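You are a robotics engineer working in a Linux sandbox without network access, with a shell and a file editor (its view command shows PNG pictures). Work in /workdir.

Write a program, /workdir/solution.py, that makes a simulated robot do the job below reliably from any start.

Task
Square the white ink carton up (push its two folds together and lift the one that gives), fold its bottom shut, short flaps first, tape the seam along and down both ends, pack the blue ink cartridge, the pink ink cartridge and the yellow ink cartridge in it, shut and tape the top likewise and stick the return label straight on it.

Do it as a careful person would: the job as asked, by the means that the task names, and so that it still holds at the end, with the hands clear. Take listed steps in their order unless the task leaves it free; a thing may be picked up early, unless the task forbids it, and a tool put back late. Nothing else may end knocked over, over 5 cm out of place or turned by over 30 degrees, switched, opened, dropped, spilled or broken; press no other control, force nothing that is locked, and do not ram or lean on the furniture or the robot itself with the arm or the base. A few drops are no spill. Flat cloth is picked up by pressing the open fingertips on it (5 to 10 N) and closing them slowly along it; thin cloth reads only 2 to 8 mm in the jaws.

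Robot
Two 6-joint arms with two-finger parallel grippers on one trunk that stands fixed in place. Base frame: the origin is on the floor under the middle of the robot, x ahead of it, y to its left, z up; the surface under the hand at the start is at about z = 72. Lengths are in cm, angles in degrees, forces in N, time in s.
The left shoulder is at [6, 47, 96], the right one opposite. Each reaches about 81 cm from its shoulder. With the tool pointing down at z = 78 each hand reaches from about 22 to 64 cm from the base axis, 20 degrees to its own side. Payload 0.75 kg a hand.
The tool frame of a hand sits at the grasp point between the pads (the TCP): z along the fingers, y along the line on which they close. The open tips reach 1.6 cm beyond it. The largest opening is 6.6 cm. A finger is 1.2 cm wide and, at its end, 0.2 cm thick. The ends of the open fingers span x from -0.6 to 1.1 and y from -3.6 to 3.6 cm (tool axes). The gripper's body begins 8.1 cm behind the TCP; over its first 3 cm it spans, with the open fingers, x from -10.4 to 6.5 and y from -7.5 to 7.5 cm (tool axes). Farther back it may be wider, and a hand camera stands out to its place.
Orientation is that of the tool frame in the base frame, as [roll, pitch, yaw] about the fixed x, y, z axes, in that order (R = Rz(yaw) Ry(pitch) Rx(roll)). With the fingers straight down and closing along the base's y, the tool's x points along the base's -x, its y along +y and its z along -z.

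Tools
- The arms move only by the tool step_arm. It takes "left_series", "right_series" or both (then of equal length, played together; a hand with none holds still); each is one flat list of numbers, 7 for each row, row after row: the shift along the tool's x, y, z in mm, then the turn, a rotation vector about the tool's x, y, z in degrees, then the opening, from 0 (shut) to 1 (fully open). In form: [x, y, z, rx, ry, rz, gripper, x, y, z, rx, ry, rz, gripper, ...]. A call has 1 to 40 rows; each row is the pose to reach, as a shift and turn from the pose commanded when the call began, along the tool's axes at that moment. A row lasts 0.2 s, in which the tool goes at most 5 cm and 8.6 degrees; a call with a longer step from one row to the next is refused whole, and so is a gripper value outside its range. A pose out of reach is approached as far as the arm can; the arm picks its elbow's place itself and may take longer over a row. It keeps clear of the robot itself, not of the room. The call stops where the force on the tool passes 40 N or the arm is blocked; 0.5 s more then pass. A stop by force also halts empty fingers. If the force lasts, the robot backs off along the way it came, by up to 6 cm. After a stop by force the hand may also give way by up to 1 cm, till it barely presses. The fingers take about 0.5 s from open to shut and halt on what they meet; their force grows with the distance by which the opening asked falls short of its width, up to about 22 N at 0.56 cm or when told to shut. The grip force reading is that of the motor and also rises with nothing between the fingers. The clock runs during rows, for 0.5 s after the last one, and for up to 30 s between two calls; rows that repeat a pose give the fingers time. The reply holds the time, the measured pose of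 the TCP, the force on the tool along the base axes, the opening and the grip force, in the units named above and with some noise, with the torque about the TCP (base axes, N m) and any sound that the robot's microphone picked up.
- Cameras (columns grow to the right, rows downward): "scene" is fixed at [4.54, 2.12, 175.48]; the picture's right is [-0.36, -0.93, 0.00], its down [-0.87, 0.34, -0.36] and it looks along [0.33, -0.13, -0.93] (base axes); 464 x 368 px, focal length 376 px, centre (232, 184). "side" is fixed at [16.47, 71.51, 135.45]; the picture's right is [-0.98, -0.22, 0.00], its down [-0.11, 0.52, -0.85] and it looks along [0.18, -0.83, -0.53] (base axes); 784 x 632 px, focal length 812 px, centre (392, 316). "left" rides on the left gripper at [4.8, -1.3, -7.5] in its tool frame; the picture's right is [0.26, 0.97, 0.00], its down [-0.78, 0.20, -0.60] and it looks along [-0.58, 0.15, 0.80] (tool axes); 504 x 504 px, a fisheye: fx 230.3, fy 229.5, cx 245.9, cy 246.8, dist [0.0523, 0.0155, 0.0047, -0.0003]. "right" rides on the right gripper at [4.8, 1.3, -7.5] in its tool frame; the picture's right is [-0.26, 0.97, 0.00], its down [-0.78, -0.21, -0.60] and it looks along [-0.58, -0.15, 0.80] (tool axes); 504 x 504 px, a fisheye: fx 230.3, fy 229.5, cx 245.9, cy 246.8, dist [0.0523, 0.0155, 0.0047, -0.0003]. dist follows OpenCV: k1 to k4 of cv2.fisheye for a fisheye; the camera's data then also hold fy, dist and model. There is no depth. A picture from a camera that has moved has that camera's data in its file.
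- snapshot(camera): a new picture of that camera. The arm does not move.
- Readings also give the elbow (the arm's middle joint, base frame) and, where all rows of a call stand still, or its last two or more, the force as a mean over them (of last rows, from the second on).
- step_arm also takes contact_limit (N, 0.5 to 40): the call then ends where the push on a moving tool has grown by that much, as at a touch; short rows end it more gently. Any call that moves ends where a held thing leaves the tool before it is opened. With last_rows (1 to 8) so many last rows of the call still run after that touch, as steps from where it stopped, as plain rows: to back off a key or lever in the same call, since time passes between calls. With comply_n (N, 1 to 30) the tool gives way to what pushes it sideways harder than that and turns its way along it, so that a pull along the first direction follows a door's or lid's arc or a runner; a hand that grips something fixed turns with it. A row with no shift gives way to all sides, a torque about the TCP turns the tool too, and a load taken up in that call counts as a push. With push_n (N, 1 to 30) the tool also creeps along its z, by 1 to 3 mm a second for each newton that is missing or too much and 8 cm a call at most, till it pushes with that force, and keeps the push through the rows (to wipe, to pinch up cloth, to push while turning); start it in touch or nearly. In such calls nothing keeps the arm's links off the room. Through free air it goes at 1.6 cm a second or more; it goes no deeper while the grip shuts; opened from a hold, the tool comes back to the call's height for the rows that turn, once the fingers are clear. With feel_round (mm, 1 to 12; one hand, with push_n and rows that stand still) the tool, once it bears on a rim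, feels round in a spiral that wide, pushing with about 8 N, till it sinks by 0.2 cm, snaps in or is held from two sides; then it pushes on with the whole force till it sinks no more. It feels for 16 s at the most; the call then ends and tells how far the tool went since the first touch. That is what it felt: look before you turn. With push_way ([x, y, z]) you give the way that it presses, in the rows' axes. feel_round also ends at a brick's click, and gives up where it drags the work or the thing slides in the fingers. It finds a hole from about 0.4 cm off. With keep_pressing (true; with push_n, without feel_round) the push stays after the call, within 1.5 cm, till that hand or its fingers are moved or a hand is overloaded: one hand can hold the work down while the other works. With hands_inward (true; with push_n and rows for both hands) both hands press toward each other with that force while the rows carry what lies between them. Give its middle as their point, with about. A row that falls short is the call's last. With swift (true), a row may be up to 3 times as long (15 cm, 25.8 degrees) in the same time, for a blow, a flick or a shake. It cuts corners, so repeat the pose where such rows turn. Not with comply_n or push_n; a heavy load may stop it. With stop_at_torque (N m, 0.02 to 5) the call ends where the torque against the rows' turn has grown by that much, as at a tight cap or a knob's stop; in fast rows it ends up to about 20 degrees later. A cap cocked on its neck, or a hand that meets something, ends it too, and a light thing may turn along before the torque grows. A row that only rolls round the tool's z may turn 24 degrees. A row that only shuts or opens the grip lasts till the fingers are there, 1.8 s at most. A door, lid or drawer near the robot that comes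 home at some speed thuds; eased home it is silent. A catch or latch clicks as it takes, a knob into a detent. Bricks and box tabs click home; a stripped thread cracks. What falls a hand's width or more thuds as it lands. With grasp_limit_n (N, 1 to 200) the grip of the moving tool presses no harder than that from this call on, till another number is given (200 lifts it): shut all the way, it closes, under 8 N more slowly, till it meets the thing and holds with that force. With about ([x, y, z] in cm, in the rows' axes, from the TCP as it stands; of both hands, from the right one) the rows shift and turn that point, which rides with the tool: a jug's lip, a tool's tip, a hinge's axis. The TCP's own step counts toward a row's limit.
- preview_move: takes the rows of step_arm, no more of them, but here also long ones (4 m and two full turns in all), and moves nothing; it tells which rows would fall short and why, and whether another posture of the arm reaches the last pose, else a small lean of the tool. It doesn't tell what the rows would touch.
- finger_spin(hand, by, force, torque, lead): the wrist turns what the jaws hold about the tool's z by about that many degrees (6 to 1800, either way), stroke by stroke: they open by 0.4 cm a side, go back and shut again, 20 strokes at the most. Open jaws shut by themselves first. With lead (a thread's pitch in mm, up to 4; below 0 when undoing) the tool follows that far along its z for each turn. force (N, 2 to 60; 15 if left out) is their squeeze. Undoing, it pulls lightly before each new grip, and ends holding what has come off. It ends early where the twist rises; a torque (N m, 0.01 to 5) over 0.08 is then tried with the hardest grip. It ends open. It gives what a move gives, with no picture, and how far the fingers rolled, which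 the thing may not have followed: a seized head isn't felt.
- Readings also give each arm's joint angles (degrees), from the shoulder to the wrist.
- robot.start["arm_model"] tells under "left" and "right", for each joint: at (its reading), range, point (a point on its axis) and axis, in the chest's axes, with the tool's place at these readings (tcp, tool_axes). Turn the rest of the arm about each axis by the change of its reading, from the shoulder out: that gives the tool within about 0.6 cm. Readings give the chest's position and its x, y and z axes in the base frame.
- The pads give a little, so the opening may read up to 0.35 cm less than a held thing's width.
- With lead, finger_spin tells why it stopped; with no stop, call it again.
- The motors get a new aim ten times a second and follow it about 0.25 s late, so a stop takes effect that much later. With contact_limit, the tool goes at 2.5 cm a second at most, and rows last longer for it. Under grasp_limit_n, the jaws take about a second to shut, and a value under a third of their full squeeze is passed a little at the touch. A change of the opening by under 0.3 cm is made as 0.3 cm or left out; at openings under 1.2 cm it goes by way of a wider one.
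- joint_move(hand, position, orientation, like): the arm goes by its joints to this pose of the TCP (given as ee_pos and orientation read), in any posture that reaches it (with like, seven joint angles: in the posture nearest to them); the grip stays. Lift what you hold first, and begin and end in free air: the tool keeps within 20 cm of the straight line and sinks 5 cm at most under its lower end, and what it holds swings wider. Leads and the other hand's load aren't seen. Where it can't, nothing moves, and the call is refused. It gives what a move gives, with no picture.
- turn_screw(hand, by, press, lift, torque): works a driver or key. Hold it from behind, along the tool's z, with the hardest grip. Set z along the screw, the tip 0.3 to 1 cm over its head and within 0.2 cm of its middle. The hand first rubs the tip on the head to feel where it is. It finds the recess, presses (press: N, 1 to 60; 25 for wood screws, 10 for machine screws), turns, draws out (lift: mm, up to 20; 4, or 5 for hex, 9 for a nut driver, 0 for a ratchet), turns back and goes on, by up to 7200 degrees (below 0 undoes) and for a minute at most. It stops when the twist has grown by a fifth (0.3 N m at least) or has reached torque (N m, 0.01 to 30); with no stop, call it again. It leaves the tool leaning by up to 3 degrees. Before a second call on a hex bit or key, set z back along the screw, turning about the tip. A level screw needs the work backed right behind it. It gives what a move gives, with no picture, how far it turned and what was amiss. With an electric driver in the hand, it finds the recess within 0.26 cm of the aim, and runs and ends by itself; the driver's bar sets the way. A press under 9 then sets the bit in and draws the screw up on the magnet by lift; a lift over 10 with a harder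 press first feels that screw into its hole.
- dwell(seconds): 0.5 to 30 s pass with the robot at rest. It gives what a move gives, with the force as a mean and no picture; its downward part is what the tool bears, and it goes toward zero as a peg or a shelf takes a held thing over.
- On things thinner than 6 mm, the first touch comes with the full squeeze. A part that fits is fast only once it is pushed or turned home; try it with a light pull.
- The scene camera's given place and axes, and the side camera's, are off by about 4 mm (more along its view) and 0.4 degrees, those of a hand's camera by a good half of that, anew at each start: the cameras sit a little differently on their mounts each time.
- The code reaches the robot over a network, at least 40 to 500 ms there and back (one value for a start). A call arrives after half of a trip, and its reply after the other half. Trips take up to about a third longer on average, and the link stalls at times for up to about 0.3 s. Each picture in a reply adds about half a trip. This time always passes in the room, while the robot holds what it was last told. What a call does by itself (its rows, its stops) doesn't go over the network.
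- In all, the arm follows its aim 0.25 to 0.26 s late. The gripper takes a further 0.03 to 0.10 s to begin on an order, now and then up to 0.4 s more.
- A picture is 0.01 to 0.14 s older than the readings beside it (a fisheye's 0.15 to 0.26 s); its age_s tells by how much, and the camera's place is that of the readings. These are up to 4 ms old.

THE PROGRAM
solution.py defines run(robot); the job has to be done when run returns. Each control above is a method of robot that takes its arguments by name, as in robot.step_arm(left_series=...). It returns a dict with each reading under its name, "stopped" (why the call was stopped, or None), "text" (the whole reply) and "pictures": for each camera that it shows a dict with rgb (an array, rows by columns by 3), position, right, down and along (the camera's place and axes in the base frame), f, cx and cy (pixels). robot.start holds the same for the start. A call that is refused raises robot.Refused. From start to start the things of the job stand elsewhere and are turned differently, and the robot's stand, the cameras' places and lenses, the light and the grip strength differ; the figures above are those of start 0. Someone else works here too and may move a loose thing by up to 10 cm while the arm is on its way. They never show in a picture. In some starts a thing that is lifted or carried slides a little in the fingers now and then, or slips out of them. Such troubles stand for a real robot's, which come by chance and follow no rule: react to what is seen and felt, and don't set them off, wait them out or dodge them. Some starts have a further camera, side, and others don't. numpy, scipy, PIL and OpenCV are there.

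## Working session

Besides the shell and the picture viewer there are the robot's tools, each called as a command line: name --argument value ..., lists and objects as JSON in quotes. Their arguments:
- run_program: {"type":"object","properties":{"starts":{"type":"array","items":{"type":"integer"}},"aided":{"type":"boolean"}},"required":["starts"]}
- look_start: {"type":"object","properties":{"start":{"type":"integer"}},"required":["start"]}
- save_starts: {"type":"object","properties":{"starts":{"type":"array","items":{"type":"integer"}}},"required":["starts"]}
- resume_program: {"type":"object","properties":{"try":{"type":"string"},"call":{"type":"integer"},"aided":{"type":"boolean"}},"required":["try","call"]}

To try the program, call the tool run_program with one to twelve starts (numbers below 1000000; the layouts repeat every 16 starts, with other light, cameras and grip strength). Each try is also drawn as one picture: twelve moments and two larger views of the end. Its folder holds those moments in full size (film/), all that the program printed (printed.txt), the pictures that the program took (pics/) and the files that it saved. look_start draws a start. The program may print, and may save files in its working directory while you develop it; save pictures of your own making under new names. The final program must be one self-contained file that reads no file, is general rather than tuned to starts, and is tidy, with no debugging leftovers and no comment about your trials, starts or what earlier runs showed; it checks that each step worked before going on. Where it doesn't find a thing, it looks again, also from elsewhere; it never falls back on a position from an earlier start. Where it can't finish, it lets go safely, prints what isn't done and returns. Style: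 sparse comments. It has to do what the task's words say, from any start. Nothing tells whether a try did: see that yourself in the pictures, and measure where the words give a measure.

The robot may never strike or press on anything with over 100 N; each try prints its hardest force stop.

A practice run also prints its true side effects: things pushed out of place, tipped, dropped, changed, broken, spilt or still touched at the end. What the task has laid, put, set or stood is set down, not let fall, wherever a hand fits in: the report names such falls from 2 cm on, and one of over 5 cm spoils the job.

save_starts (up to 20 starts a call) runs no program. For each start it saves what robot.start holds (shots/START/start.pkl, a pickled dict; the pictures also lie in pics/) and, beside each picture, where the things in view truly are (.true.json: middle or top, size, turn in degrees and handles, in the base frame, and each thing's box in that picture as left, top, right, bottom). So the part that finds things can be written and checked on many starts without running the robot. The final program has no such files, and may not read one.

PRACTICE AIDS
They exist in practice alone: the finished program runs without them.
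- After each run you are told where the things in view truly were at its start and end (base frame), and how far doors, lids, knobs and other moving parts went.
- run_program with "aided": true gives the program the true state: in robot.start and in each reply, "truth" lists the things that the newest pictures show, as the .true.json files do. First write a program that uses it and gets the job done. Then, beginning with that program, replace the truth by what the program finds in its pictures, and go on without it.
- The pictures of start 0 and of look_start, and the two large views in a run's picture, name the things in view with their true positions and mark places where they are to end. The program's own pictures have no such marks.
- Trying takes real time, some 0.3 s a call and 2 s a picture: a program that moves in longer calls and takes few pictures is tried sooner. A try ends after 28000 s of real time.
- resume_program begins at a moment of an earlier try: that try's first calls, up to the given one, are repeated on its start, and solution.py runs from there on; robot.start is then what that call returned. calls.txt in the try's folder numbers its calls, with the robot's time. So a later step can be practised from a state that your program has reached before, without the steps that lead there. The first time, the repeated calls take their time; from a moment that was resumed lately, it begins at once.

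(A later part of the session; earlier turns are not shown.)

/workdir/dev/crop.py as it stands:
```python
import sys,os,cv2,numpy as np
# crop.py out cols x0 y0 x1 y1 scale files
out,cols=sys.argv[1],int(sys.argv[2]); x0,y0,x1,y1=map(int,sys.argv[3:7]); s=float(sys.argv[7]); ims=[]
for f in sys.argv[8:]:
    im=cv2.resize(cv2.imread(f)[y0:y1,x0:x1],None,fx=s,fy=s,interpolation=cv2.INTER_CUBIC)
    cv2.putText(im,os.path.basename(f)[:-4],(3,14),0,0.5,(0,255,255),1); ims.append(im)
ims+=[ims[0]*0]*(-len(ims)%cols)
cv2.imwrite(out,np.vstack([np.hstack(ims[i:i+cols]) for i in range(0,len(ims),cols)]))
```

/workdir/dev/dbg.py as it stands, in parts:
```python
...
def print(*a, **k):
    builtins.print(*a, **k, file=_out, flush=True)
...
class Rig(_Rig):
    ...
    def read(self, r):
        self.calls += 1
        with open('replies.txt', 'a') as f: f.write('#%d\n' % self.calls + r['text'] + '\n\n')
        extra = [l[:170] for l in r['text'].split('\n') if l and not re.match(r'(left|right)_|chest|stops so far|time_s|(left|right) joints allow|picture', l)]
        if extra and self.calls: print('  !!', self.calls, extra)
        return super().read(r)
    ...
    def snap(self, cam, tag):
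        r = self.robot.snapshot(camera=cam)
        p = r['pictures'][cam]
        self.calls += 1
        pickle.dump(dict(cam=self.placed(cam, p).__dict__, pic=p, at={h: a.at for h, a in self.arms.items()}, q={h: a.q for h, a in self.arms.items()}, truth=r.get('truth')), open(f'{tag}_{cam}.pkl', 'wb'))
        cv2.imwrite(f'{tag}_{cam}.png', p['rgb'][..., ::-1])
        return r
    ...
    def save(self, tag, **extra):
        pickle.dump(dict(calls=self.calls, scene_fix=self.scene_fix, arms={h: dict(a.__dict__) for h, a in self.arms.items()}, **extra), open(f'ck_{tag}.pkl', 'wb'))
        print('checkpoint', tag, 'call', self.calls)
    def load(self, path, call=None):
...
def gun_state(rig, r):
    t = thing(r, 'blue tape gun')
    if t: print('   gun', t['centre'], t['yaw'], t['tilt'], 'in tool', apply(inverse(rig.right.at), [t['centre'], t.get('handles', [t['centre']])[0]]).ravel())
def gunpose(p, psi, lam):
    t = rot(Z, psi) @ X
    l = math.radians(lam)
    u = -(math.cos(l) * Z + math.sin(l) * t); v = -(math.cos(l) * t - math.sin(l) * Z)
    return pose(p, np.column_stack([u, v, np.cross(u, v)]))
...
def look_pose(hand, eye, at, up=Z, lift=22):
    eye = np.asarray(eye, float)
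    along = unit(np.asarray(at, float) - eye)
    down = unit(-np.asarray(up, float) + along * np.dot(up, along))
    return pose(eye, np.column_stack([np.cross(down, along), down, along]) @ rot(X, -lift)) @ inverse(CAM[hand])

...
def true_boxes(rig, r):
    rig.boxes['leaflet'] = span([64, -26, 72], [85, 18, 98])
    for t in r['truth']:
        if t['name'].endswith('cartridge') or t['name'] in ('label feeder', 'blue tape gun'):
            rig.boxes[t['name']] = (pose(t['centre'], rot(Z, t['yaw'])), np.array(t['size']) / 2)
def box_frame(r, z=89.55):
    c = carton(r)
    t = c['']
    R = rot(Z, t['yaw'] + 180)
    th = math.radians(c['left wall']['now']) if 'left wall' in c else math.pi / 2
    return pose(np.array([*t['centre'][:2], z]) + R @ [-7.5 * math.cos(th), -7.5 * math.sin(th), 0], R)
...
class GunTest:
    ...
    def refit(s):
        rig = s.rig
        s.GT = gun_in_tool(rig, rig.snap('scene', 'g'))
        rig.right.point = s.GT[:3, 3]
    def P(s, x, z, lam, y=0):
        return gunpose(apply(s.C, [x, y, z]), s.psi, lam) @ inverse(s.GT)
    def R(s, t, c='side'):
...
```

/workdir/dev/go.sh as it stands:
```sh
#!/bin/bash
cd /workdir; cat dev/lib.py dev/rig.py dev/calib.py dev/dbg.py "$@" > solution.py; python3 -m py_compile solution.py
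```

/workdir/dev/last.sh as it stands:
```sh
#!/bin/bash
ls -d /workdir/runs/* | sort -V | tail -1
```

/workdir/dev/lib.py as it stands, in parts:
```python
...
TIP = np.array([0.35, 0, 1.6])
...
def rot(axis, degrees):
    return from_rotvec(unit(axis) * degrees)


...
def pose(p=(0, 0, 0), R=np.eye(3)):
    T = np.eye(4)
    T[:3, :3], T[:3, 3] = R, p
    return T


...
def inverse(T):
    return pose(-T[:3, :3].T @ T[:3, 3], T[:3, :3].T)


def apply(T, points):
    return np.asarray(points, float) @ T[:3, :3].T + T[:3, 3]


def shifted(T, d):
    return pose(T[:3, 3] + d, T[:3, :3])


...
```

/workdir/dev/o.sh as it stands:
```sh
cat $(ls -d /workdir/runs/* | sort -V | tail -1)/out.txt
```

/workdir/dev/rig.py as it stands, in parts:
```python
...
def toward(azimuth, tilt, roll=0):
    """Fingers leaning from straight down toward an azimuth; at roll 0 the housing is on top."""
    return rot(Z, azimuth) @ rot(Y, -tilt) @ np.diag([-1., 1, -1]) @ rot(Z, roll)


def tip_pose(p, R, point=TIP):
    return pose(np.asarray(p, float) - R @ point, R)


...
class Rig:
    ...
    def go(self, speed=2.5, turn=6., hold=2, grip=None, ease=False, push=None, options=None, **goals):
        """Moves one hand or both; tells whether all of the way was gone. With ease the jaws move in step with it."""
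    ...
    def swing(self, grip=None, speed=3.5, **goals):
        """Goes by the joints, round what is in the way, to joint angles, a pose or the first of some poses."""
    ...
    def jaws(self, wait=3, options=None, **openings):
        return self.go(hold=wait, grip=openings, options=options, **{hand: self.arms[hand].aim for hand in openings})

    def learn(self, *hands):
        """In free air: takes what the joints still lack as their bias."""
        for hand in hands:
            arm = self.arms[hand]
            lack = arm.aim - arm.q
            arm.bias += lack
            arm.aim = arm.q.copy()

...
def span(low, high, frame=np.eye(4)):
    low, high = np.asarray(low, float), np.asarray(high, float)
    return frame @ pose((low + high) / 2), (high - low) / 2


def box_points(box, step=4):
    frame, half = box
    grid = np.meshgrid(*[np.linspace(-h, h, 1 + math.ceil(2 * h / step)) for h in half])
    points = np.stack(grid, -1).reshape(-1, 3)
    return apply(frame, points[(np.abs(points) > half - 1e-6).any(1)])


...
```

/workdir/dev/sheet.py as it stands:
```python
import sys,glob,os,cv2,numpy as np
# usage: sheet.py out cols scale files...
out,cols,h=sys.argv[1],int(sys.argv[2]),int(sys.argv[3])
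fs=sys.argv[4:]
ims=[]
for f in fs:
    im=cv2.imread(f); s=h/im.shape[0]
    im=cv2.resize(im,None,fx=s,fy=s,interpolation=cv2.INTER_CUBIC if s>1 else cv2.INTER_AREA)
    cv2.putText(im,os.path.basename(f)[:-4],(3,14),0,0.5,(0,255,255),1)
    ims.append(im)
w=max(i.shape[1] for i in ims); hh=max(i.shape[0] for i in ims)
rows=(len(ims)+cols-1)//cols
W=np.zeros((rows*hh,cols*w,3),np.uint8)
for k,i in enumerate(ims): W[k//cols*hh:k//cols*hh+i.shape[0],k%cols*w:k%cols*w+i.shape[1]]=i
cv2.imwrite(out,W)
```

resume_program --try "050_start11" --call 243 --aided true

```text
start 11: the program ran to its end; ended at 544 s after 55 calls; force stops 0; side effects: ink gun is still touched; picture: runs/051_start11/film.png
truly, at the start (base frame, cm): blue ink cartridge middle [34.3, -34.0, 74.6], turned 3.0 degrees; white ink carton inside top [43.3, 0.0, 79.8], turned -90.0 degrees; pink ink cartridge middle [56.4, -33.7, 74.6], turned -82.0 degrees; yellow ink cartridge middle [47.7, -34.0, 74.6], turned 2.0 degrees; return label middle [55.3, 25.5, 79.5], turned -90.0 degrees; white ink carton left bottom flap middle [39.3, 3.5, 72.8], turned to 0.0 degrees (shut 90.0, open 0.0); white ink carton front bottom flap middle [38.9, 0.0, 72.2], turned to 0.0 degrees (shut 90.0, open 0.0); white ink carton left wall middle [47.8, 3.5, 72.8], turned to 2.0 degrees (shut 90.0, open 0.0); white ink carton right bottom flap middle [39.3, -18.5, 72.4], turned to -0.0 degrees (shut 90.0, open 0.0); white ink carton back bottom flap middle [38.9, -15.0, 73.1], turned to 0.0 degrees (shut 90.0, open 0.0); white ink carton left top flap middle [56.3, 3.5, 72.8], turned to 0.0 degrees (shut 90.0, open 0.0); white ink carton right wall middle [47.8, -18.5, 72.4], turned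 to 2.0 degrees (shut 90.0, open 0.0); white ink carton back wall middle [47.8, -15.0, 73.1], turned to 178.0 degrees (shut 90.0, open 0.0); white ink carton front top flap middle [56.7, 0.0, 72.2], turned to 0.0 degrees (shut 90.0, open 0.0); blue tape gun middle [51.2, -47.3, 74.9], turned -2.0 degrees; label feeder middle [57.9, 25.5, 75.7], turned -90.0 degrees
truly, at the end (base frame, cm): white ink carton middle [35.2, -16.4, 84.6], turned -35.0 degrees; blue ink cartridge middle [34.3, -34.0, 74.6], turned 3.0 degrees; white ink carton inside top [39.7, -10.2, 89.1], turned -35.0 degrees; pink ink cartridge middle [56.4, -33.7, 74.6], turned -82.0 degrees; yellow ink cartridge middle [48.2, -34.0, 74.6], turned -1.0 degrees; return label middle [55.3, 25.5, 79.5], turned -90.0 degrees; blue tape gun middle [36.1, -24.6, 118.1], turned -136.0 degrees; white ink carton left bottom flap middle [33.8, -6.1, 89.3], turned to 90.0 degrees (shut 90.0, open 0.0); white ink carton left wall middle [30.7, -3.8, 84.6], turned to 88.1 degrees (shut 90.0, open 0.0); white ink carton back bottom flap middle [42.3, -7.3, 89.7], turned to 90.3 degrees (shut 90.0, open 0.0); white ink carton front bottom flap middle [37.4, -13.3, 89.7], turned to 90.3 degrees (shut 90.0, open 0.0); white ink carton back wall middle [44.5, -4.2, 84.6], turned to 91.9 degrees (shut 90.0, open 0.0); white ink carton right bottom flap middle [45.9, -14.5, 89.2], turned to 92.2 degrees (shut 90.0, open 0.0); white ink carton right wall middle [49.0, -16.8, 84.6], turned to 88.1 degrees (shut 90.0, open 0.0); white ink carton back top flap middle [44.5, -4.2, 75.8], turned to 0.9 degrees (shut 90.0, open 0.0); white ink carton front top flap middle [35.2, -16.4, 75.8], turned to 0.6 degrees (shut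 90.0, open 0.0)
truly, parts that move: white ink carton left bottom flap turns from 90 (shut) to 0 (open) degrees: 0 at the start, 0 to 90.7 on the way, 90 at the end; white ink carton front bottom flap turns from 90 (shut) to 0 (open) degrees: 0 at the start, 0 to 90.4 on the way, 90.3 at the end; white ink carton left wall turns from 90 (shut) to 0 (open) degrees: 2 at the start, 2 to 88.6 on the way, 88.1 at the end; white ink carton right bottom flap turns from 90 (shut) to 0 (open) degrees: -0 at the start, -0 to 92.5 on the way, 92.2 at the end; white ink carton back bottom flap turns from 90 (shut) to 0 (open) degrees: 0 at the start, 0 to 90.4 on the way, 90.3 at the end; white ink carton left top flap turns from 90 (shut) to 0 (open) degrees: 0 at the start, -0.6 to 0 on the way, -0.6 at the end; white ink carton right wall turns from 90 (shut) to 0 (open) degrees: 2 at the start, 2 to 88.6 on the way, 88.1 at the end; white ink carton back wall turns from 90 (shut) to 0 (open) degrees: 178 at the start, 91.4 to 178 on the way, 91.9 at the end
```

```bash
cd /workdir; dev/o.sh; d=$(dev/last.sh); python3 dev/sheet.py v/a.png 3 500 $d/along_side.png $d/end_side.png $d/z-5_scene.png $d/done_side.png $d/done_scene.png $d/look_left.png
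```

```text
pre roller [-14.53   0.01  -3.36] F [-0.2  0.7 -6. ] op 2.18 | true [-14.53   0.01  -3.36] lean -16 side -1 bb=90 fb=90 LW=88
x-12.6 roller [-12.65  -0.05  -3.41] F [-1.1 -1.  -5.3] op 2.18
stuck roller [-12.65  -0.05  -3.41] F [-1.1 -1.  -5.3] op 2.18 | true [-12.68   0.1   -3.47] lean -15 side 0 bb=90 fb=90 LW=88
up roller [-12.65   0.19  -0.21] F [-3.3 -1.5 -4.2] op 2.18 | true [-12.7    0.06  -0.34] lean -14 side -0 bb=90 fb=90 LW=88
c30 roller [-12.62   0.29   0.05] F [-2.5 -3.2 -3.7] op 2.18 | true [-12.67   0.12   0.02] lean -11 side 0 bb=90 fb=90 LW=88
c60 roller [-12.53   0.55   0.12] F [-2.  -0.1 -5. ] op 2.18 | true [-12.59   0.45   0.11] lean -6 side 1 bb=90 fb=90 LW=88
c90 roller [-12.3    0.75   0.21] F [-2.7 -0.7 -5.5] op 2.18 | true [-12.59   0.74   0.11] lean -2 side 1 bb=90 fb=90 LW=88
  !! 263 ['heard: rip']
along roller [-3.28  0.11  1.39] F [-1.3 -2.4  2.1] op 2.18 | true [-3.29  1.38  1.45] lean 6 side 3 bb=90 fb=90 LW=88
checkpoint along call 264
pin roller [-3.18  0.16  1.4 ] F [-1.2 -1.5 -0.3] op 2.18 | true [-3.41  1.27  1.41] lean 6 side 3 bb=89 fb=90 LW=88
  !! 270 ['heard: snap']
mid roller [4.06 0.12 1.24] F [-0.2  0.8 -1.8] op 2.18 | true [4.03 1.36 1.31] lean 25 side 3 bb=90 fb=90 LW=88
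end roller [11.57  0.09  1.  ] F [-0.6 -0.1 -2.2] op 2.18 | true [11.65  1.43  1.25] lean 45 side 3 bb=90 fb=90 LW=88
checkpoint end call 273
d30 roller [11.25  0.16  0.98] F [ 1.2 -0.7 -1.7] op 2.18 | true [11.4   1.53  1.2 ] lean 52 side 4 bb=90 fb=90 LW=88
d60 roller [10.76  0.08  1.5 ] F [ 2.2 -0.6 -2.5] op 2.18 | true [10.89  1.4   1.77] lean 60 side 4 bb=90 fb=85 LW=88
d90 roller [10.56 -0.12  1.94] F [-0.4  0.8 -1.9] op 2.18 | true [10.77  1.3   2.18] lean 67 side 4 bb=90 fb=82 LW=88
  !! 280 ['heard: rip']
z-2 roller [10.29 -0.53  0.51] F [ 2.2 -3.1  1.8] op 2.18 | true [10.23  0.67  1.16] lean 70 side 3 bb=90 fb=89 LW=88
  !! 282 ['heard: rip']
z-5 roller [10.14 -0.76 -1.2 ] F [ 4.4 -4.   3.6] op 2.29 | true [9.22 0.27 1.04] lean 77 side 2 bb=90 fb=89 LW=88
checkpoint down call 283
l52 roller [ 9.79 -0.99 -1.  ] F [-1.   1.2  3.3] op 2.31 | true [8.45 0.32 1.07] lean 67 side 1 bb=90 fb=89 LW=88
  !! 286 ['heard: rip']
l44 roller [ 9.3  -1.11 -0.82] F [ 1.7 -2.1  7.1] op 2.31 | true [7.56 0.17 1.18] lean 60 side 1 bb=90 fb=90 LW=88
l36 roller [ 8.97 -1.39 -0.58] F [ 3.2 -3.2 10.7] op 2.34 | true [6.96 0.13 1.12] lean 52 side 1 bb=90 fb=90 LW=88
l28 roller [ 8.7  -1.62 -0.27] F [ 0.7  0.9 10.4] op 2.34 | true [6.33 0.11 1.24] lean 45 side 0 bb=90 fb=90 LW=88
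  !! 293 ['heard: snap']
done roller [-0.17 12.14 14.24] F [ 0.4  3.  -8.8] op 2.18 | true [ 0.41 15.5  14.48] lean -2 side 9 bb=90 fb=90 LW=88
  !! 297 ["left hand out of reach, approached as far as the arm can: row 12 (row 12: the arm can't take that pose from this posture; short by 1.0 cm and 4.0 degrees)"]
checkpoint done call 298
```

View /workdir/v/a.png

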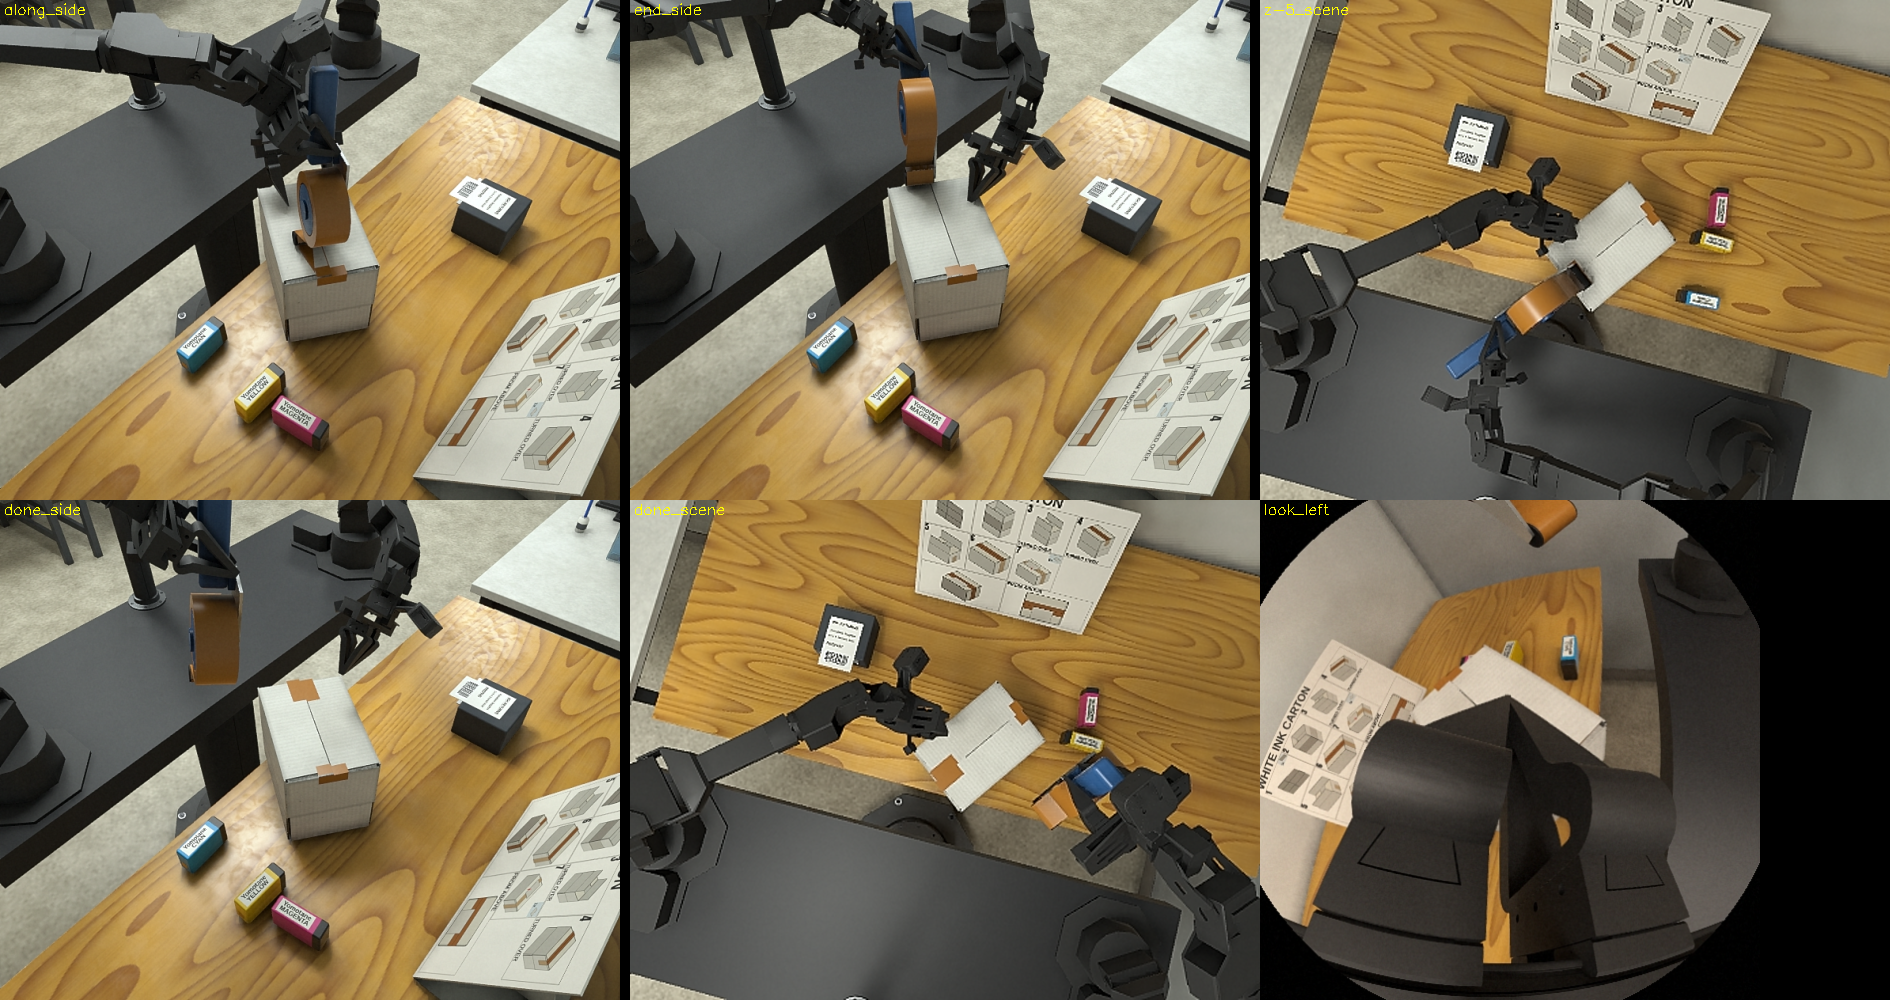

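```bash
cd /workdir; cat >> dev/dbg.py <<'E'
def heard(rig, what):
    return bool(re.search(r'heard:.*\b' + what, rig.reply['text']))
E
python3 - <<'E'
s=open('dev/dbg.py').read()
s=s.replace("return gunpose(apply(s.C, [x, y, z]), s.psi, lam) @ inverse(s.GT)","G = gunpose(apply(s.C, [x, y, z]), s.psi, lam)\n        return G @ inverse(s.GT)")
open('dev/dbg.py','w').write(s)
E
cat > dev/e33.py <<'E'
def run(robot):
    rig = Rig(robot)
    rig.load('050_start11/ck_gun.pkl')
    r = rig.snap('scene', 's0')
    true_boxes(rig, r); del rig.boxes['blue tape gun']
    C = box_frame(r, 90.1)
    g = GunTest(rig, C); P, R = g.P, g.R
    rig.boxes['carton'] = span([-11.5, -8, -18], [11.5, 8, 5], C)
    rig.right.load, rig.right.load_at = 5, apply(g.GT, [-12, 5, 0])
    rig.right.cargo = apply(g.GT, box_points(span([-16, -1.2, -2.9], [1.2, 11.5, 2.9]), 3))
    L = lambda x, z: C @ tip_pose([x, 0, z], toward(180, 40))
    t = C[:3, 0]
    rig.swing(left=[L(5, 9), L(5, 0)], grip={'left': 1})
    rig.learn('left')
    rig.go(left=L(5, 0), speed=1)
    rig.go(left=L(5, 0), push={'left': -14 * Z})
    rig.swing(right=[P(-16, 3, -15), P(-12.4, -4.5, -15), P(0, 1.2, 0), P(12, 1.2, 55)], speed=2.5)
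    rig.go(right=P(-15, -3.5, -15), speed=1); rig.learn('right')
    g.refit()
    rig.save('pre', C=C)
    rig.go(right=P(-12.6, -3.5, -15), speed=.5, hold=1)
    for f in range(2, 20, 2):
        rig.go(right=P(-12.6, -3.5, -15), push={'right': f * t}, hold=1)
        R('f%d' % f, 'scene')
        if heard(rig, 'rip'): break
    rig.go(right=P(-12.6, -.3, -15), push={'right': (f + 2) * t}, speed=.5, hold=1)
    R('up')
    rig.go(right=[P(-12.6, .6, -12), P(-12, 1.5, -8), P(-10.6, 1.5, -5)], push={'right': 0 * t}, speed=.5, hold=1)
    R('over')
    g.refit()
    rig.go(right=P(-10.6, 1.35, -5), push={'right': -8 * Z}, hold=1)
    R('on')
    rig.go(right=P(-3, 1.35, 5), speed=.6, hold=1)
    R('along')
    g.refit()
    N = lambda z: pose(apply(C, [4, -5.6, z])) @ tip_pose([0, 0, 0], toward(-90, 40, -90))
    rig.go(left=L(6, 4), push={'left': 0 * Z})
    rig.go(left=N(3), grip={'left': 0})
    rig.go(left=N(0), speed=1)
    rig.go(left=N(0), push={'left': -14 * Z})
    rig.go(right=P(4, 1.35, 25), speed=.7, hold=1)
    R('mid')
    g.refit()
    rig.go(right=P(10.6, 1.35, 45), speed=.7, hold=1)
    R('end')
    g.refit()
    rig.save('end', C=C)
    rig.go(right=[P(11.6, 1.4, 50), P(12.7, .6, 58), P(12.8, -1, 63)], push={'right': 0 * t}, speed=.5, hold=1)
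    R('round', 'scene')
    for f in range(2, 20, 2):
        rig.go(right=P(12.6, -1, 63), push={'right': -f * t}, hold=1)
        R('e%d' % f, 'scene')
        if heard(rig, 'rip') or f >= 10: break
    for z in (-3, -5):
        rig.go(right=P(12.6, z, 63), speed=.5, hold=1)
        R('z%d' % z, 'scene')
    rig.save('down', C=C)
    for lam in (52, 44, 36, 28):
        rig.go(right=P(12.6, -5, lam), speed=1, hold=1)
        R('l%d' % lam, 'scene')
        if heard(rig, 'snap'): break
    rig.go(right=P(15, -5, 40), push={'right': 0 * Z}, speed=.6)
    rig.go(right=P(16, 6, 40))
    rig.go(right=P(0, 14, 0, 12), left=N(6), push={'left': 0 * Z})
    R('done', 'side scene')
    rig.save('done', C=C)
E
dev/go.sh dev/e33.py
```

```text
(no output)
```

resume_program --try "050_start11" --call 243 --aided true

```text
start 11: the program ran to its end; ended at 541 s after 56 calls; force stops 0; side effects: ink gun is still touched; picture: runs/052_start11/film.png
truly, at the start (base frame, cm): blue ink cartridge middle [34.3, -34.0, 74.6], turned 3.0 degrees; white ink carton inside top [43.3, 0.0, 79.8], turned -90.0 degrees; pink ink cartridge middle [56.4, -33.7, 74.6], turned -82.0 degrees; yellow ink cartridge middle [47.7, -34.0, 74.6], turned 2.0 degrees; return label middle [55.3, 25.5, 79.5], turned -90.0 degrees; white ink carton left bottom flap middle [39.3, 3.5, 72.8], turned to 0.0 degrees (shut 90.0, open 0.0); white ink carton front bottom flap middle [38.9, 0.0, 72.2], turned to 0.0 degrees (shut 90.0, open 0.0); white ink carton left wall middle [47.8, 3.5, 72.8], turned to 2.0 degrees (shut 90.0, open 0.0); white ink carton right bottom flap middle [39.3, -18.5, 72.4], turned to -0.0 degrees (shut 90.0, open 0.0); white ink carton back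 bottom flap middle [38.9, -15.0, 73.1], turned to 0.0 degrees (shut 90.0, open 0.0); white ink carton left top flap middle [56.3, 3.5, 72.8], turned to 0.0 degrees (shut 90.0, open 0.0); white ink carton right wall middle [47.8, -18.5, 72.4], turned to 2.0 degrees (shut 90.0, open 0.0); white ink carton back wall middle [47.8, -15.0, 73.1], turned to 178.0 degrees (shut 90.0, open 0.0); white ink carton front top flap middle [56.7, 0.0, 72.2], turned to 0.0 degrees (shut 90.0, open 0.0); blue tape gun middle [51.2, -47.3, 74.9], turned -2.0 degrees; label feeder middle [57.9, 25.5, 75.7], turned -90.0 degrees
truly, at the end (base frame, cm): white ink carton middle [35.3, -16.4, 84.6], turned -35.0 degrees; blue ink cartridge middle [34.3, -34.0, 74.6], turned 3.0 degrees; white ink carton inside top [39.7, -10.1, 89.1], turned -35.0 degrees; pink ink cartridge middle [56.4, -33.7, 74.6], turned -82.0 degrees; yellow ink cartridge middle [48.2, -34.0, 74.6], turned -1.0 degrees; return label middle [55.3, 25.5, 79.5], turned -90.0 degrees; blue tape gun middle [36.7, -23.7, 118.0], turned -150.0 degrees; white ink carton back bottom flap middle [42.5, -7.4, 89.7], turned to 90.3 degrees (shut 90.0, open 0.0); white ink carton left bottom flap middle [33.9, -6.2, 89.3], turned to 90.0 degrees (shut 90.0, open 0.0); white ink carton front bottom flap middle [37.5, -13.3, 89.7], turned to 90.2 degrees (shut 90.0, open 0.0); white ink carton back wall middle [44.7, -4.2, 84.6], turned to 92.5 degrees (shut 90.0, open 0.0); white ink carton right bottom flap middle [46.1, -14.5, 89.2], turned to 92.2 degrees (shut 90.0, open 0.0); white ink carton left wall middle [30.9, -3.9, 84.6], turned to 87.5 degrees (shut 90.0, open 0.0); white ink carton right wall middle [49.1, -16.8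, 84.6], turned to 87.5 degrees (shut 90.0, open 0.0); white ink carton back top flap middle [44.6, -4.3, 75.8], turned to 1.1 degrees (shut 90.0, open 0.0); white ink carton left top flap middle [30.8, -3.8, 76.2], turned to -0.6 degrees (shut 90.0, open 0.0)
truly, parts that move: white ink carton left bottom flap turns from 90 (shut) to 0 (open) degrees: 0 at the start, 0 to 90.4 on the way, 90 at the end; white ink carton front bottom flap turns from 90 (shut) to 0 (open) degrees: 0 at the start, 0 to 90.3 on the way, 90.2 at the end; white ink carton left wall turns from 90 (shut) to 0 (open) degrees: 2 at the start, 2 to 88.4 on the way, 87.5 at the end; white ink carton right bottom flap turns from 90 (shut) to 0 (open) degrees: -0 at the start, -0 to 92.3 on the way, 92.2 at the end; white ink carton back bottom flap turns from 90 (shut) to 0 (open) degrees: 0 at the start, 0 to 90.4 on the way, 90.3 at the end; white ink carton left top flap turns from 90 (shut) to 0 (open) degrees: 0 at the start, -0.6 to 0 on the way, -0.6 at the end; white ink carton right wall turns from 90 (shut) to 0 (open) degrees: 2 at the start, 2 to 88.4 on the way, 87.5 at the end; white ink carton back wall turns from 90 (shut) to 0 (open) degrees: 178 at the start, 91.6 to 178 on the way, 92.5 at the end
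```

```bash
cd /workdir; dev/o.sh; d=$(dev/last.sh); python3 dev/crop.py v/b.png 4 300 170 520 440 2 $d/up_side.png $d/on_side.png $d/end_side.png $d/done_side.png; python3 dev/crop.py v/c.png 4 100 120 320 340 2 $d/round_scene.png $d/z-5_scene.png $d/l44_scene.png $d/done_scene.png; python3 -c "
import cv2,numpy as np;cv2.imwrite('v/a.png',np.vstack([cv2.imread('v/b.png'),cv2.imread('v/c.png')]))"
```

```text
checkpoint pre call 251
f2 roller [-12.7    0.07  -3.56] F [-1.   0.2 -7.1] op 2.18 | true [-12.61  -0.06  -3.52] lean -15 side -0 bb=90 fb=90 LW=88
f4 roller [-12.56   0.11  -3.51] F [-1.   2.  -6.5] op 2.18 | true [-12.79  -0.01  -3.64] lean -14 side -0 bb=90 fb=90 LW=88
f6 roller [-12.27   0.04  -3.41] F [-4.1 -0.4 -5.1] op 2.18 | true [-12.59  -0.1   -3.54] lean -14 side -0 bb=90 fb=90 LW=88
  !! 259 ['heard: rip']
f8 roller [-11.83  -0.02  -3.3 ] F [-6.3 -2.  -3. ] op 2.21 | true [-12.75  -0.13  -3.78] lean -13 side 0 bb=90 fb=90 LW=88
  !! 261 ['heard: rip']
up roller [-10.96   0.05  -0.06] F [-3.8  2.2 -6.5] op 2.26 | true [-12.56   0.1   -0.95] lean -12 side 1 bb=90 fb=90
over roller [-10.73  -0.14   1.78] F [-2.2 -4.2 -2.9] op 2.18 | true [-11.25  -1.     1.38] lean -3 side -3 bb=90 fb=90
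  !! 266 ['heard: rip']
on roller [-10.99   0.18   1.2 ] F [-0.3 -1.   0.9] op 2.18 | true [-10.63   0.13   1.39] lean -5 side 0 bb=90 fb=90
  !! 268 ['heard: rip, rip']
along roller [-3.43  0.14  1.19] F [-1.4 -3.5  2.9] op 2.18 | true [-2.94  0.35  1.32] lean 4 side 1 bb=90 fb=90
  !! 275 ['heard: rip, rip, rip']
mid roller [3.94 0.18 1.16] F [ 0.2  0.4 -0.7] op 2.18 | true [4.02 0.28 1.29] lean 25 side 0 bb=90 fb=90
  !! 278 ['heard: rip, rip, rip']
end roller [10.77  0.17  1.08] F [-0.4  1.3 -0.7] op 2.18 | true [10.76  0.03  1.17] lean 45 side -0 bb=90 fb=90
checkpoint end call 280
round roller [13.  -0.3 -0.2] F [ 1.4 -2.3 -4. ] op 2.18 | true [13.07 -0.13 -0.11] lean 63 side -1 bb=90 fb=90
  !! 283 ['heard: rip']
e2 roller [12.93 -0.34 -0.31] F [ 3.  -1.6 -3.4] op 2.18 | true [13.12 -0.   -0.41] lean 63 side -0 bb=90 fb=90
z-3 roller [12.87 -0.82 -1.06] F [ 5.9 -0.9 -0.2] op 2.18 | true [13.25 -0.03 -1.29] lean 64 side 0 bb=90 fb=90
z-5 roller [12.86 -0.52 -3.93] F [ 2.5 -0.  -3.3] op 2.18 | true [13.18  0.59 -3.92] lean 63 side 2 bb=90 fb=90
checkpoint down call 288
l52 roller [12.83 -0.45 -4.51] F [ 3.3 -1.8 -4.4] op 2.18 | true [13.15  0.7  -4.59] lean 52 side 2 bb=90 fb=90
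l44 roller [12.7  -0.55 -4.54] F [ 5.  -3.9 -3.6] op 2.18 | true [13.12  0.68 -4.68] lean 43 side 3 bb=90 fb=90
  !! 293 ['heard: snap']
l36 roller [12.82 -0.47 -4.56] F [ 2.8 -1.8 -5.8] op 2.18 | true [13.42  0.67 -4.71] lean 35 side 3 bb=90 fb=90
done roller [-0.13 11.97 14.3 ] F [ 0.3 -1.  -2.9] op 2.18 | true [ 0.55 13.04 14.37] lean -2 side 3 bb=90 fb=90 LW=88
checkpoint done call 299
```

View /workdir/v/a.png

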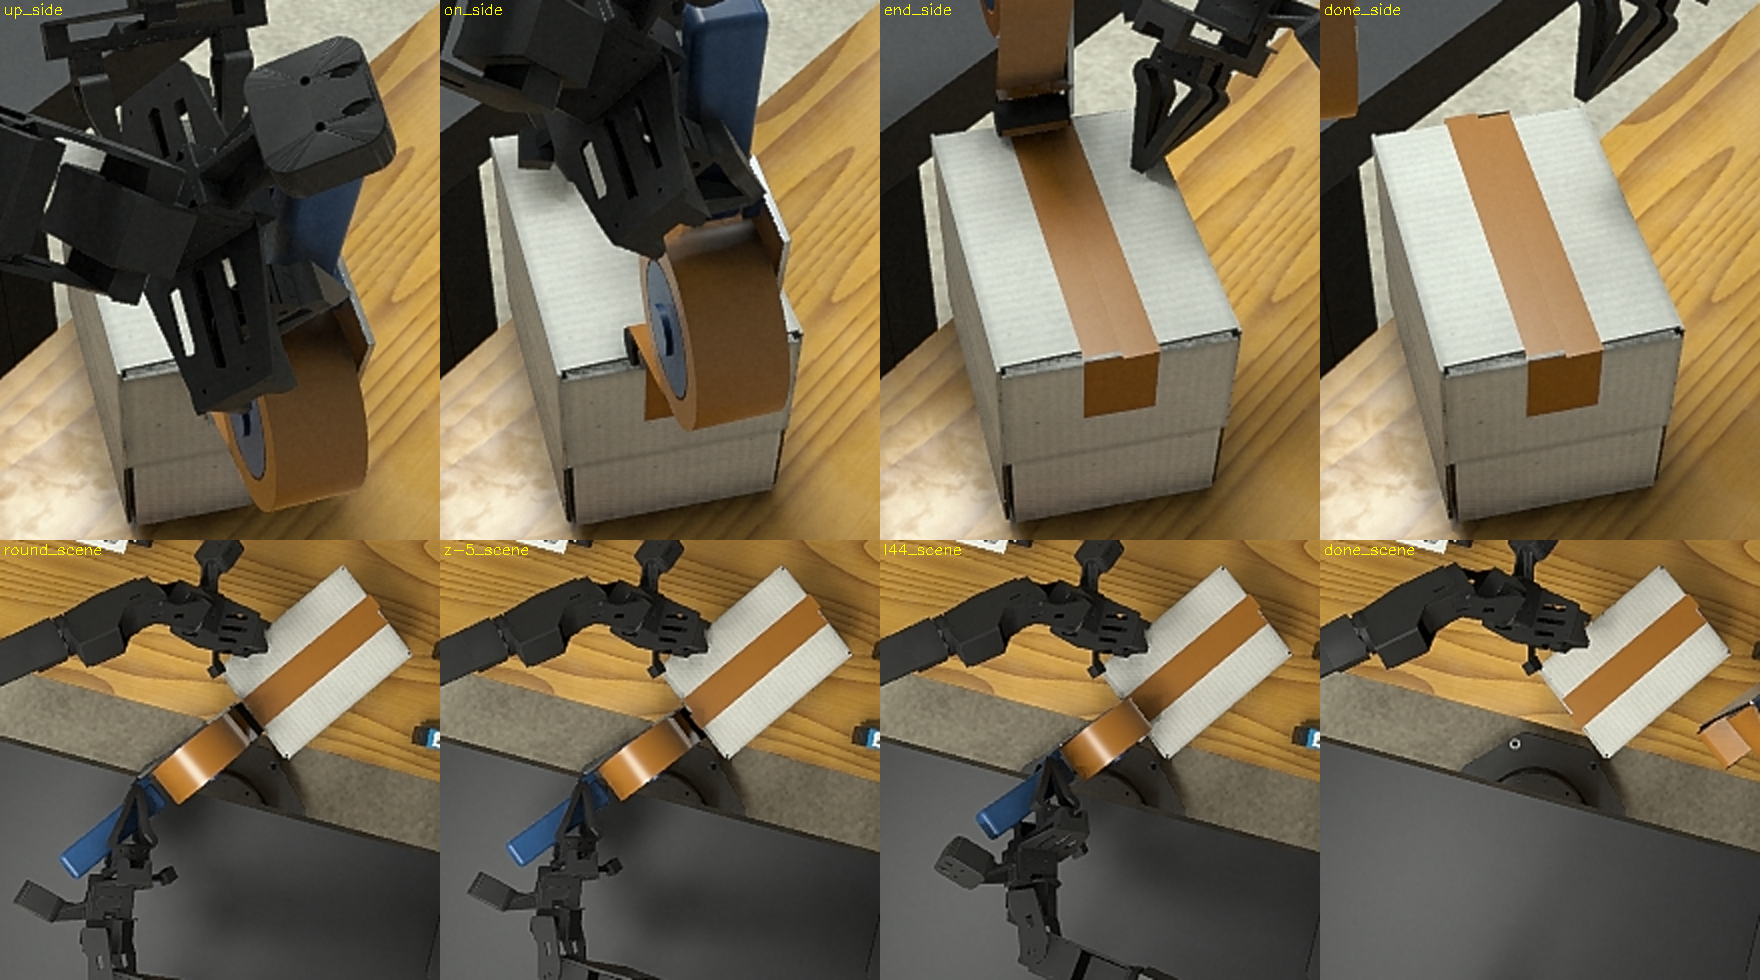

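```bash
cd /workdir; cat > dev/e34.py <<'E'
def run(robot):
    rig = Rig(robot)
    C = rig.load('052_start11/ck_end.pkl')['C']
    g = GunTest(rig, C); P, R = g.P, g.R
    r = rig.snap('scene', 's0')
    true_boxes(rig, r); del rig.boxes['blue tape gun']
    t = C[:3, 0]
    N = lambda z: pose(apply(C, [4, -5.6, z])) @ tip_pose([0, 0, 0], toward(-90, 40, -90))
    rig.go(right=[P(11.8, 1.4, 50), P(13, .6, 58), P(13.2, -1.3, 65)], push={'right': 0 * t}, speed=.5, hold=1)
    R('round', 'scene')
    rig.go(right=P(12.6, -1.3, 65), push={'right': -7 * t}, hold=2)
    R('e', 'scene')
    for z in (-3.5, -6):
        rig.go(right=P(12.6, z, 65), speed=.5, hold=1)
        R('z%d' % z, 'scene')
    for lam in (50, 42, 34, 26):
        rig.go(right=P(12.6, -6, lam), speed=1, hold=1, push={'right': -4 * t})
        R('l%d' % lam, 'scene')
        if heard(rig, 'snap'): break
    rig.go(right=P(15.5, -5, 40), push={'right': 0 * Z}, speed=.6)
    rig.go(right=P(16, 6, 40), left=N(8), push={'left': 0 * Z})
    rig.boxes['carton'] = span([-11.5, -8, -18], [11.5, 8, 0], C)
    G = pose([65.15, -52.9, 74.9], rot(Z, -8))
    T = lambda z, tilt: shifted(G, Z * z) @ pose([-18.6, 3.4, 0]) @ pose(R=rot(Y, tilt)) @ pose([18.6, -3.4, 0]) @ inverse(g.GT)
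    rig.swing(right=[T(20, 30), T(9.5, 30), T(0, 0)], left=look_pose('left', apply(C, [24, -10, 10]), apply(C, [11, 0, -3])), grip={'left': 1})
    rig.snap('left', 'look'); rig.snap('scene', 'look')
    g.refit()
    print(rig.right.q)
    rig.go(right=[T(9.5, 30), T(5, 15), T(0, 0)], speed=1, turn=3)
    r = rig.snap('scene', 'put'); gun_state(rig, r); print(rig.right.q, rig.right.lag)
    rig.right.load, rig.right.cargo, rig.right.point = 0, np.zeros((0, 3)), TIP
    rig.jaws(right=.75)
    rig.go(right=rig.right.goal @ pose([0, 0, -12]), speed=1.5)
    r = rig.snap('scene', 'left'); gun_state(rig, r)
    rig.save('taped')
E
dev/go.sh dev/e34.py
```

```text
(no output)
```

resume_program --try "052_start11" --call 280 --aided true

```text
start 11: the program ran to its end; ended at 563 s after 27 calls; force stops 0; side effects: none; picture: runs/053_start11/film.png
truly, at the start (base frame, cm): blue ink cartridge middle [34.3, -34.0, 74.6], turned 3.0 degrees; white ink carton inside top [43.3, 0.0, 79.8], turned -90.0 degrees; pink ink cartridge middle [56.4, -33.7, 74.6], turned -82.0 degrees; yellow ink cartridge middle [47.7, -34.0, 74.6], turned 2.0 degrees; return label middle [55.3, 25.5, 79.5], turned -90.0 degrees; white ink carton left bottom flap middle [39.3, 3.5, 72.8], turned to 0.0 degrees (shut 90.0, open 0.0); white ink carton front bottom flap middle [38.9, 0.0, 72.2], turned to 0.0 degrees (shut 90.0, open 0.0); white ink carton left wall middle [47.8, 3.5, 72.8], turned to 2.0 degrees (shut 90.0, open 0.0); white ink carton right bottom flap middle [39.3, -18.5, 72.4], turned to -0.0 degrees (shut 90.0, open 0.0); white ink carton back bottom flap middle [38.9, -15.0, 73.1], turned to 0.0 degrees (shut 90.0, open 0.0); white ink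 carton left top flap middle [56.3, 3.5, 72.8], turned to 0.0 degrees (shut 90.0, open 0.0); white ink carton right wall middle [47.8, -18.5, 72.4], turned to 2.0 degrees (shut 90.0, open 0.0); white ink carton back wall middle [47.8, -15.0, 73.1], turned to 178.0 degrees (shut 90.0, open 0.0); white ink carton front top flap middle [56.7, 0.0, 72.2], turned to 0.0 degrees (shut 90.0, open 0.0); blue tape gun middle [51.2, -47.3, 74.9], turned -2.0 degrees; label feeder middle [57.9, 25.5, 75.7], turned -90.0 degrees
truly, at the end (base frame, cm): white ink carton middle [35.4, -16.3, 84.6], turned -34.0 degrees; blue ink cartridge middle [34.3, -34.0, 74.6], turned 3.0 degrees; white ink carton inside top [39.7, -10.0, 89.1], turned -34.0 degrees; pink ink cartridge middle [56.4, -33.7, 74.6], turned -82.0 degrees; yellow ink cartridge middle [48.2, -34.0, 74.6], turned -1.0 degrees; return label middle [55.3, 25.5, 79.5], turned -90.0 degrees; white ink carton left wall middle [30.8, -3.8, 84.6], turned to 87.5 degrees (shut 90.0, open 0.0); white ink carton left bottom flap middle [33.8, -6.1, 89.3], turned to 90.0 degrees (shut 90.0, open 0.0); blue tape gun middle [52.1, -45.3, 74.9], turned -6.0 degrees; white ink carton left top flap middle [30.7, -3.8, 76.2], turned to -0.6 degrees (shut 90.0, open 0.0); white ink carton back bottom flap middle [42.4, -7.1, 89.7], turned to 90.3 degrees (shut 90.0, open 0.0); white ink carton back wall middle [44.6, -4.0, 84.6], turned to 92.5 degrees (shut 90.0, open 0.0); white ink carton front bottom flap middle [37.5, -13.2, 89.7], turned to 90.2 degrees (shut 90.0, open 0.0); white ink carton back top flap middle [44.5, -4.1, 75.8], turned to 1.1 degrees (shut 90.0, open 0.0); white ink carton right bottom flap middle [46.1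, -14.2, 89.2], turned to 92.2 degrees (shut 90.0, open 0.0); white ink carton front top flap middle [35.4, -16.3, 75.8], turned to 0.3 degrees (shut 90.0, open 0.0)
truly, parts that move: white ink carton left bottom flap turns from 90 (shut) to 0 (open) degrees: 0 at the start, 0 to 90.4 on the way, 90 at the end; white ink carton front bottom flap turns from 90 (shut) to 0 (open) degrees: 0 at the start, 0 to 90.3 on the way, 90.2 at the end; white ink carton left wall turns from 90 (shut) to 0 (open) degrees: 2 at the start, 2 to 88.4 on the way, 87.5 at the end; white ink carton right bottom flap turns from 90 (shut) to 0 (open) degrees: -0 at the start, -0 to 92.3 on the way, 92.2 at the end; white ink carton back bottom flap turns from 90 (shut) to 0 (open) degrees: 0 at the start, 0 to 90.4 on the way, 90.3 at the end; white ink carton left top flap turns from 90 (shut) to 0 (open) degrees: 0 at the start, -0.6 to 0 on the way, -0.6 at the end; white ink carton right wall turns from 90 (shut) to 0 (open) degrees: 2 at the start, 2 to 88.4 on the way, 87.5 at the end; white ink carton back wall turns from 90 (shut) to 0 (open) degrees: 178 at the start, 91.6 to 178 on the way, 92.5 at the end
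```

```bash
cd /workdir; dev/o.sh; d=$(dev/last.sh); python3 dev/sheet.py v/a.png 3 450 $d/look_left.png $d/look_scene.png $d/left_scene.png
```

```text
round roller [13.32 -0.25 -0.65] F [ 0.2  0.  -3.7] op 2.18 | true [13.35 -0.1  -0.56] lean 65 side -0 bb=90 fb=90 LW=88
  !! 285 ['heard: rip']
e roller [12.45 -0.46 -0.46] F [ 7.  -2.7 -4.1] op 2.21 | true [13.14  0.07 -1.2 ] lean 63 side 1 bb=90 fb=90 LW=88
z-3 roller [12.5  -0.91 -0.9 ] F [13.8 -6.8  2.8] op 2.18 | true [12.99  0.1  -1.34] lean 66 side 1 bb=90 fb=90 LW=88
  !! 289 ['heard: rip']
z-6 roller [12.51 -0.49 -4.63] F [ 6.1  1.6 -3. ] op 2.18 | true [13.06  0.61 -5.08] lean 65 side 2 bb=90 fb=90 LW=88
l50 roller [12.48 -0.49 -5.23] F [ 2.2  0.7 -5.1] op 2.18 | true [13.13  0.53 -5.57] lean 49 side 2 bb=90 fb=90 LW=88
l42 roller [12.33 -0.37 -5.41] F [ 4.7 -1.7 -5. ] op 2.18 | true [12.98  0.61 -5.71] lean 41 side 2 bb=90 fb=90 LW=88
  !! 295 ['heard: snap']
l34 roller [12.49 -0.46 -5.31] F [ 3.7  1.  -3.8] op 2.18 | true [13.38  0.35 -5.63] lean 33 side 2 bb=90 fb=90 LW=88
[   1.94    3.62  110.59   -2.6    50.66 -168.93]
   gun [52.2, -45.1, 75.1] -6.0 0 in tool [ 4.46 -2.03  2.88 -1.92 -0.35 -3.99]
[   3.84   34.72  136.59 -169.3    37.86   -1.23] [-0.04 -0.78 -0.26]
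   gun [52.1, -45.3, 74.9] -6.0 0 in tool [ 4.88 -1.74 14.78 -1.58  0.02  8.14]
checkpoint taped call 307
```

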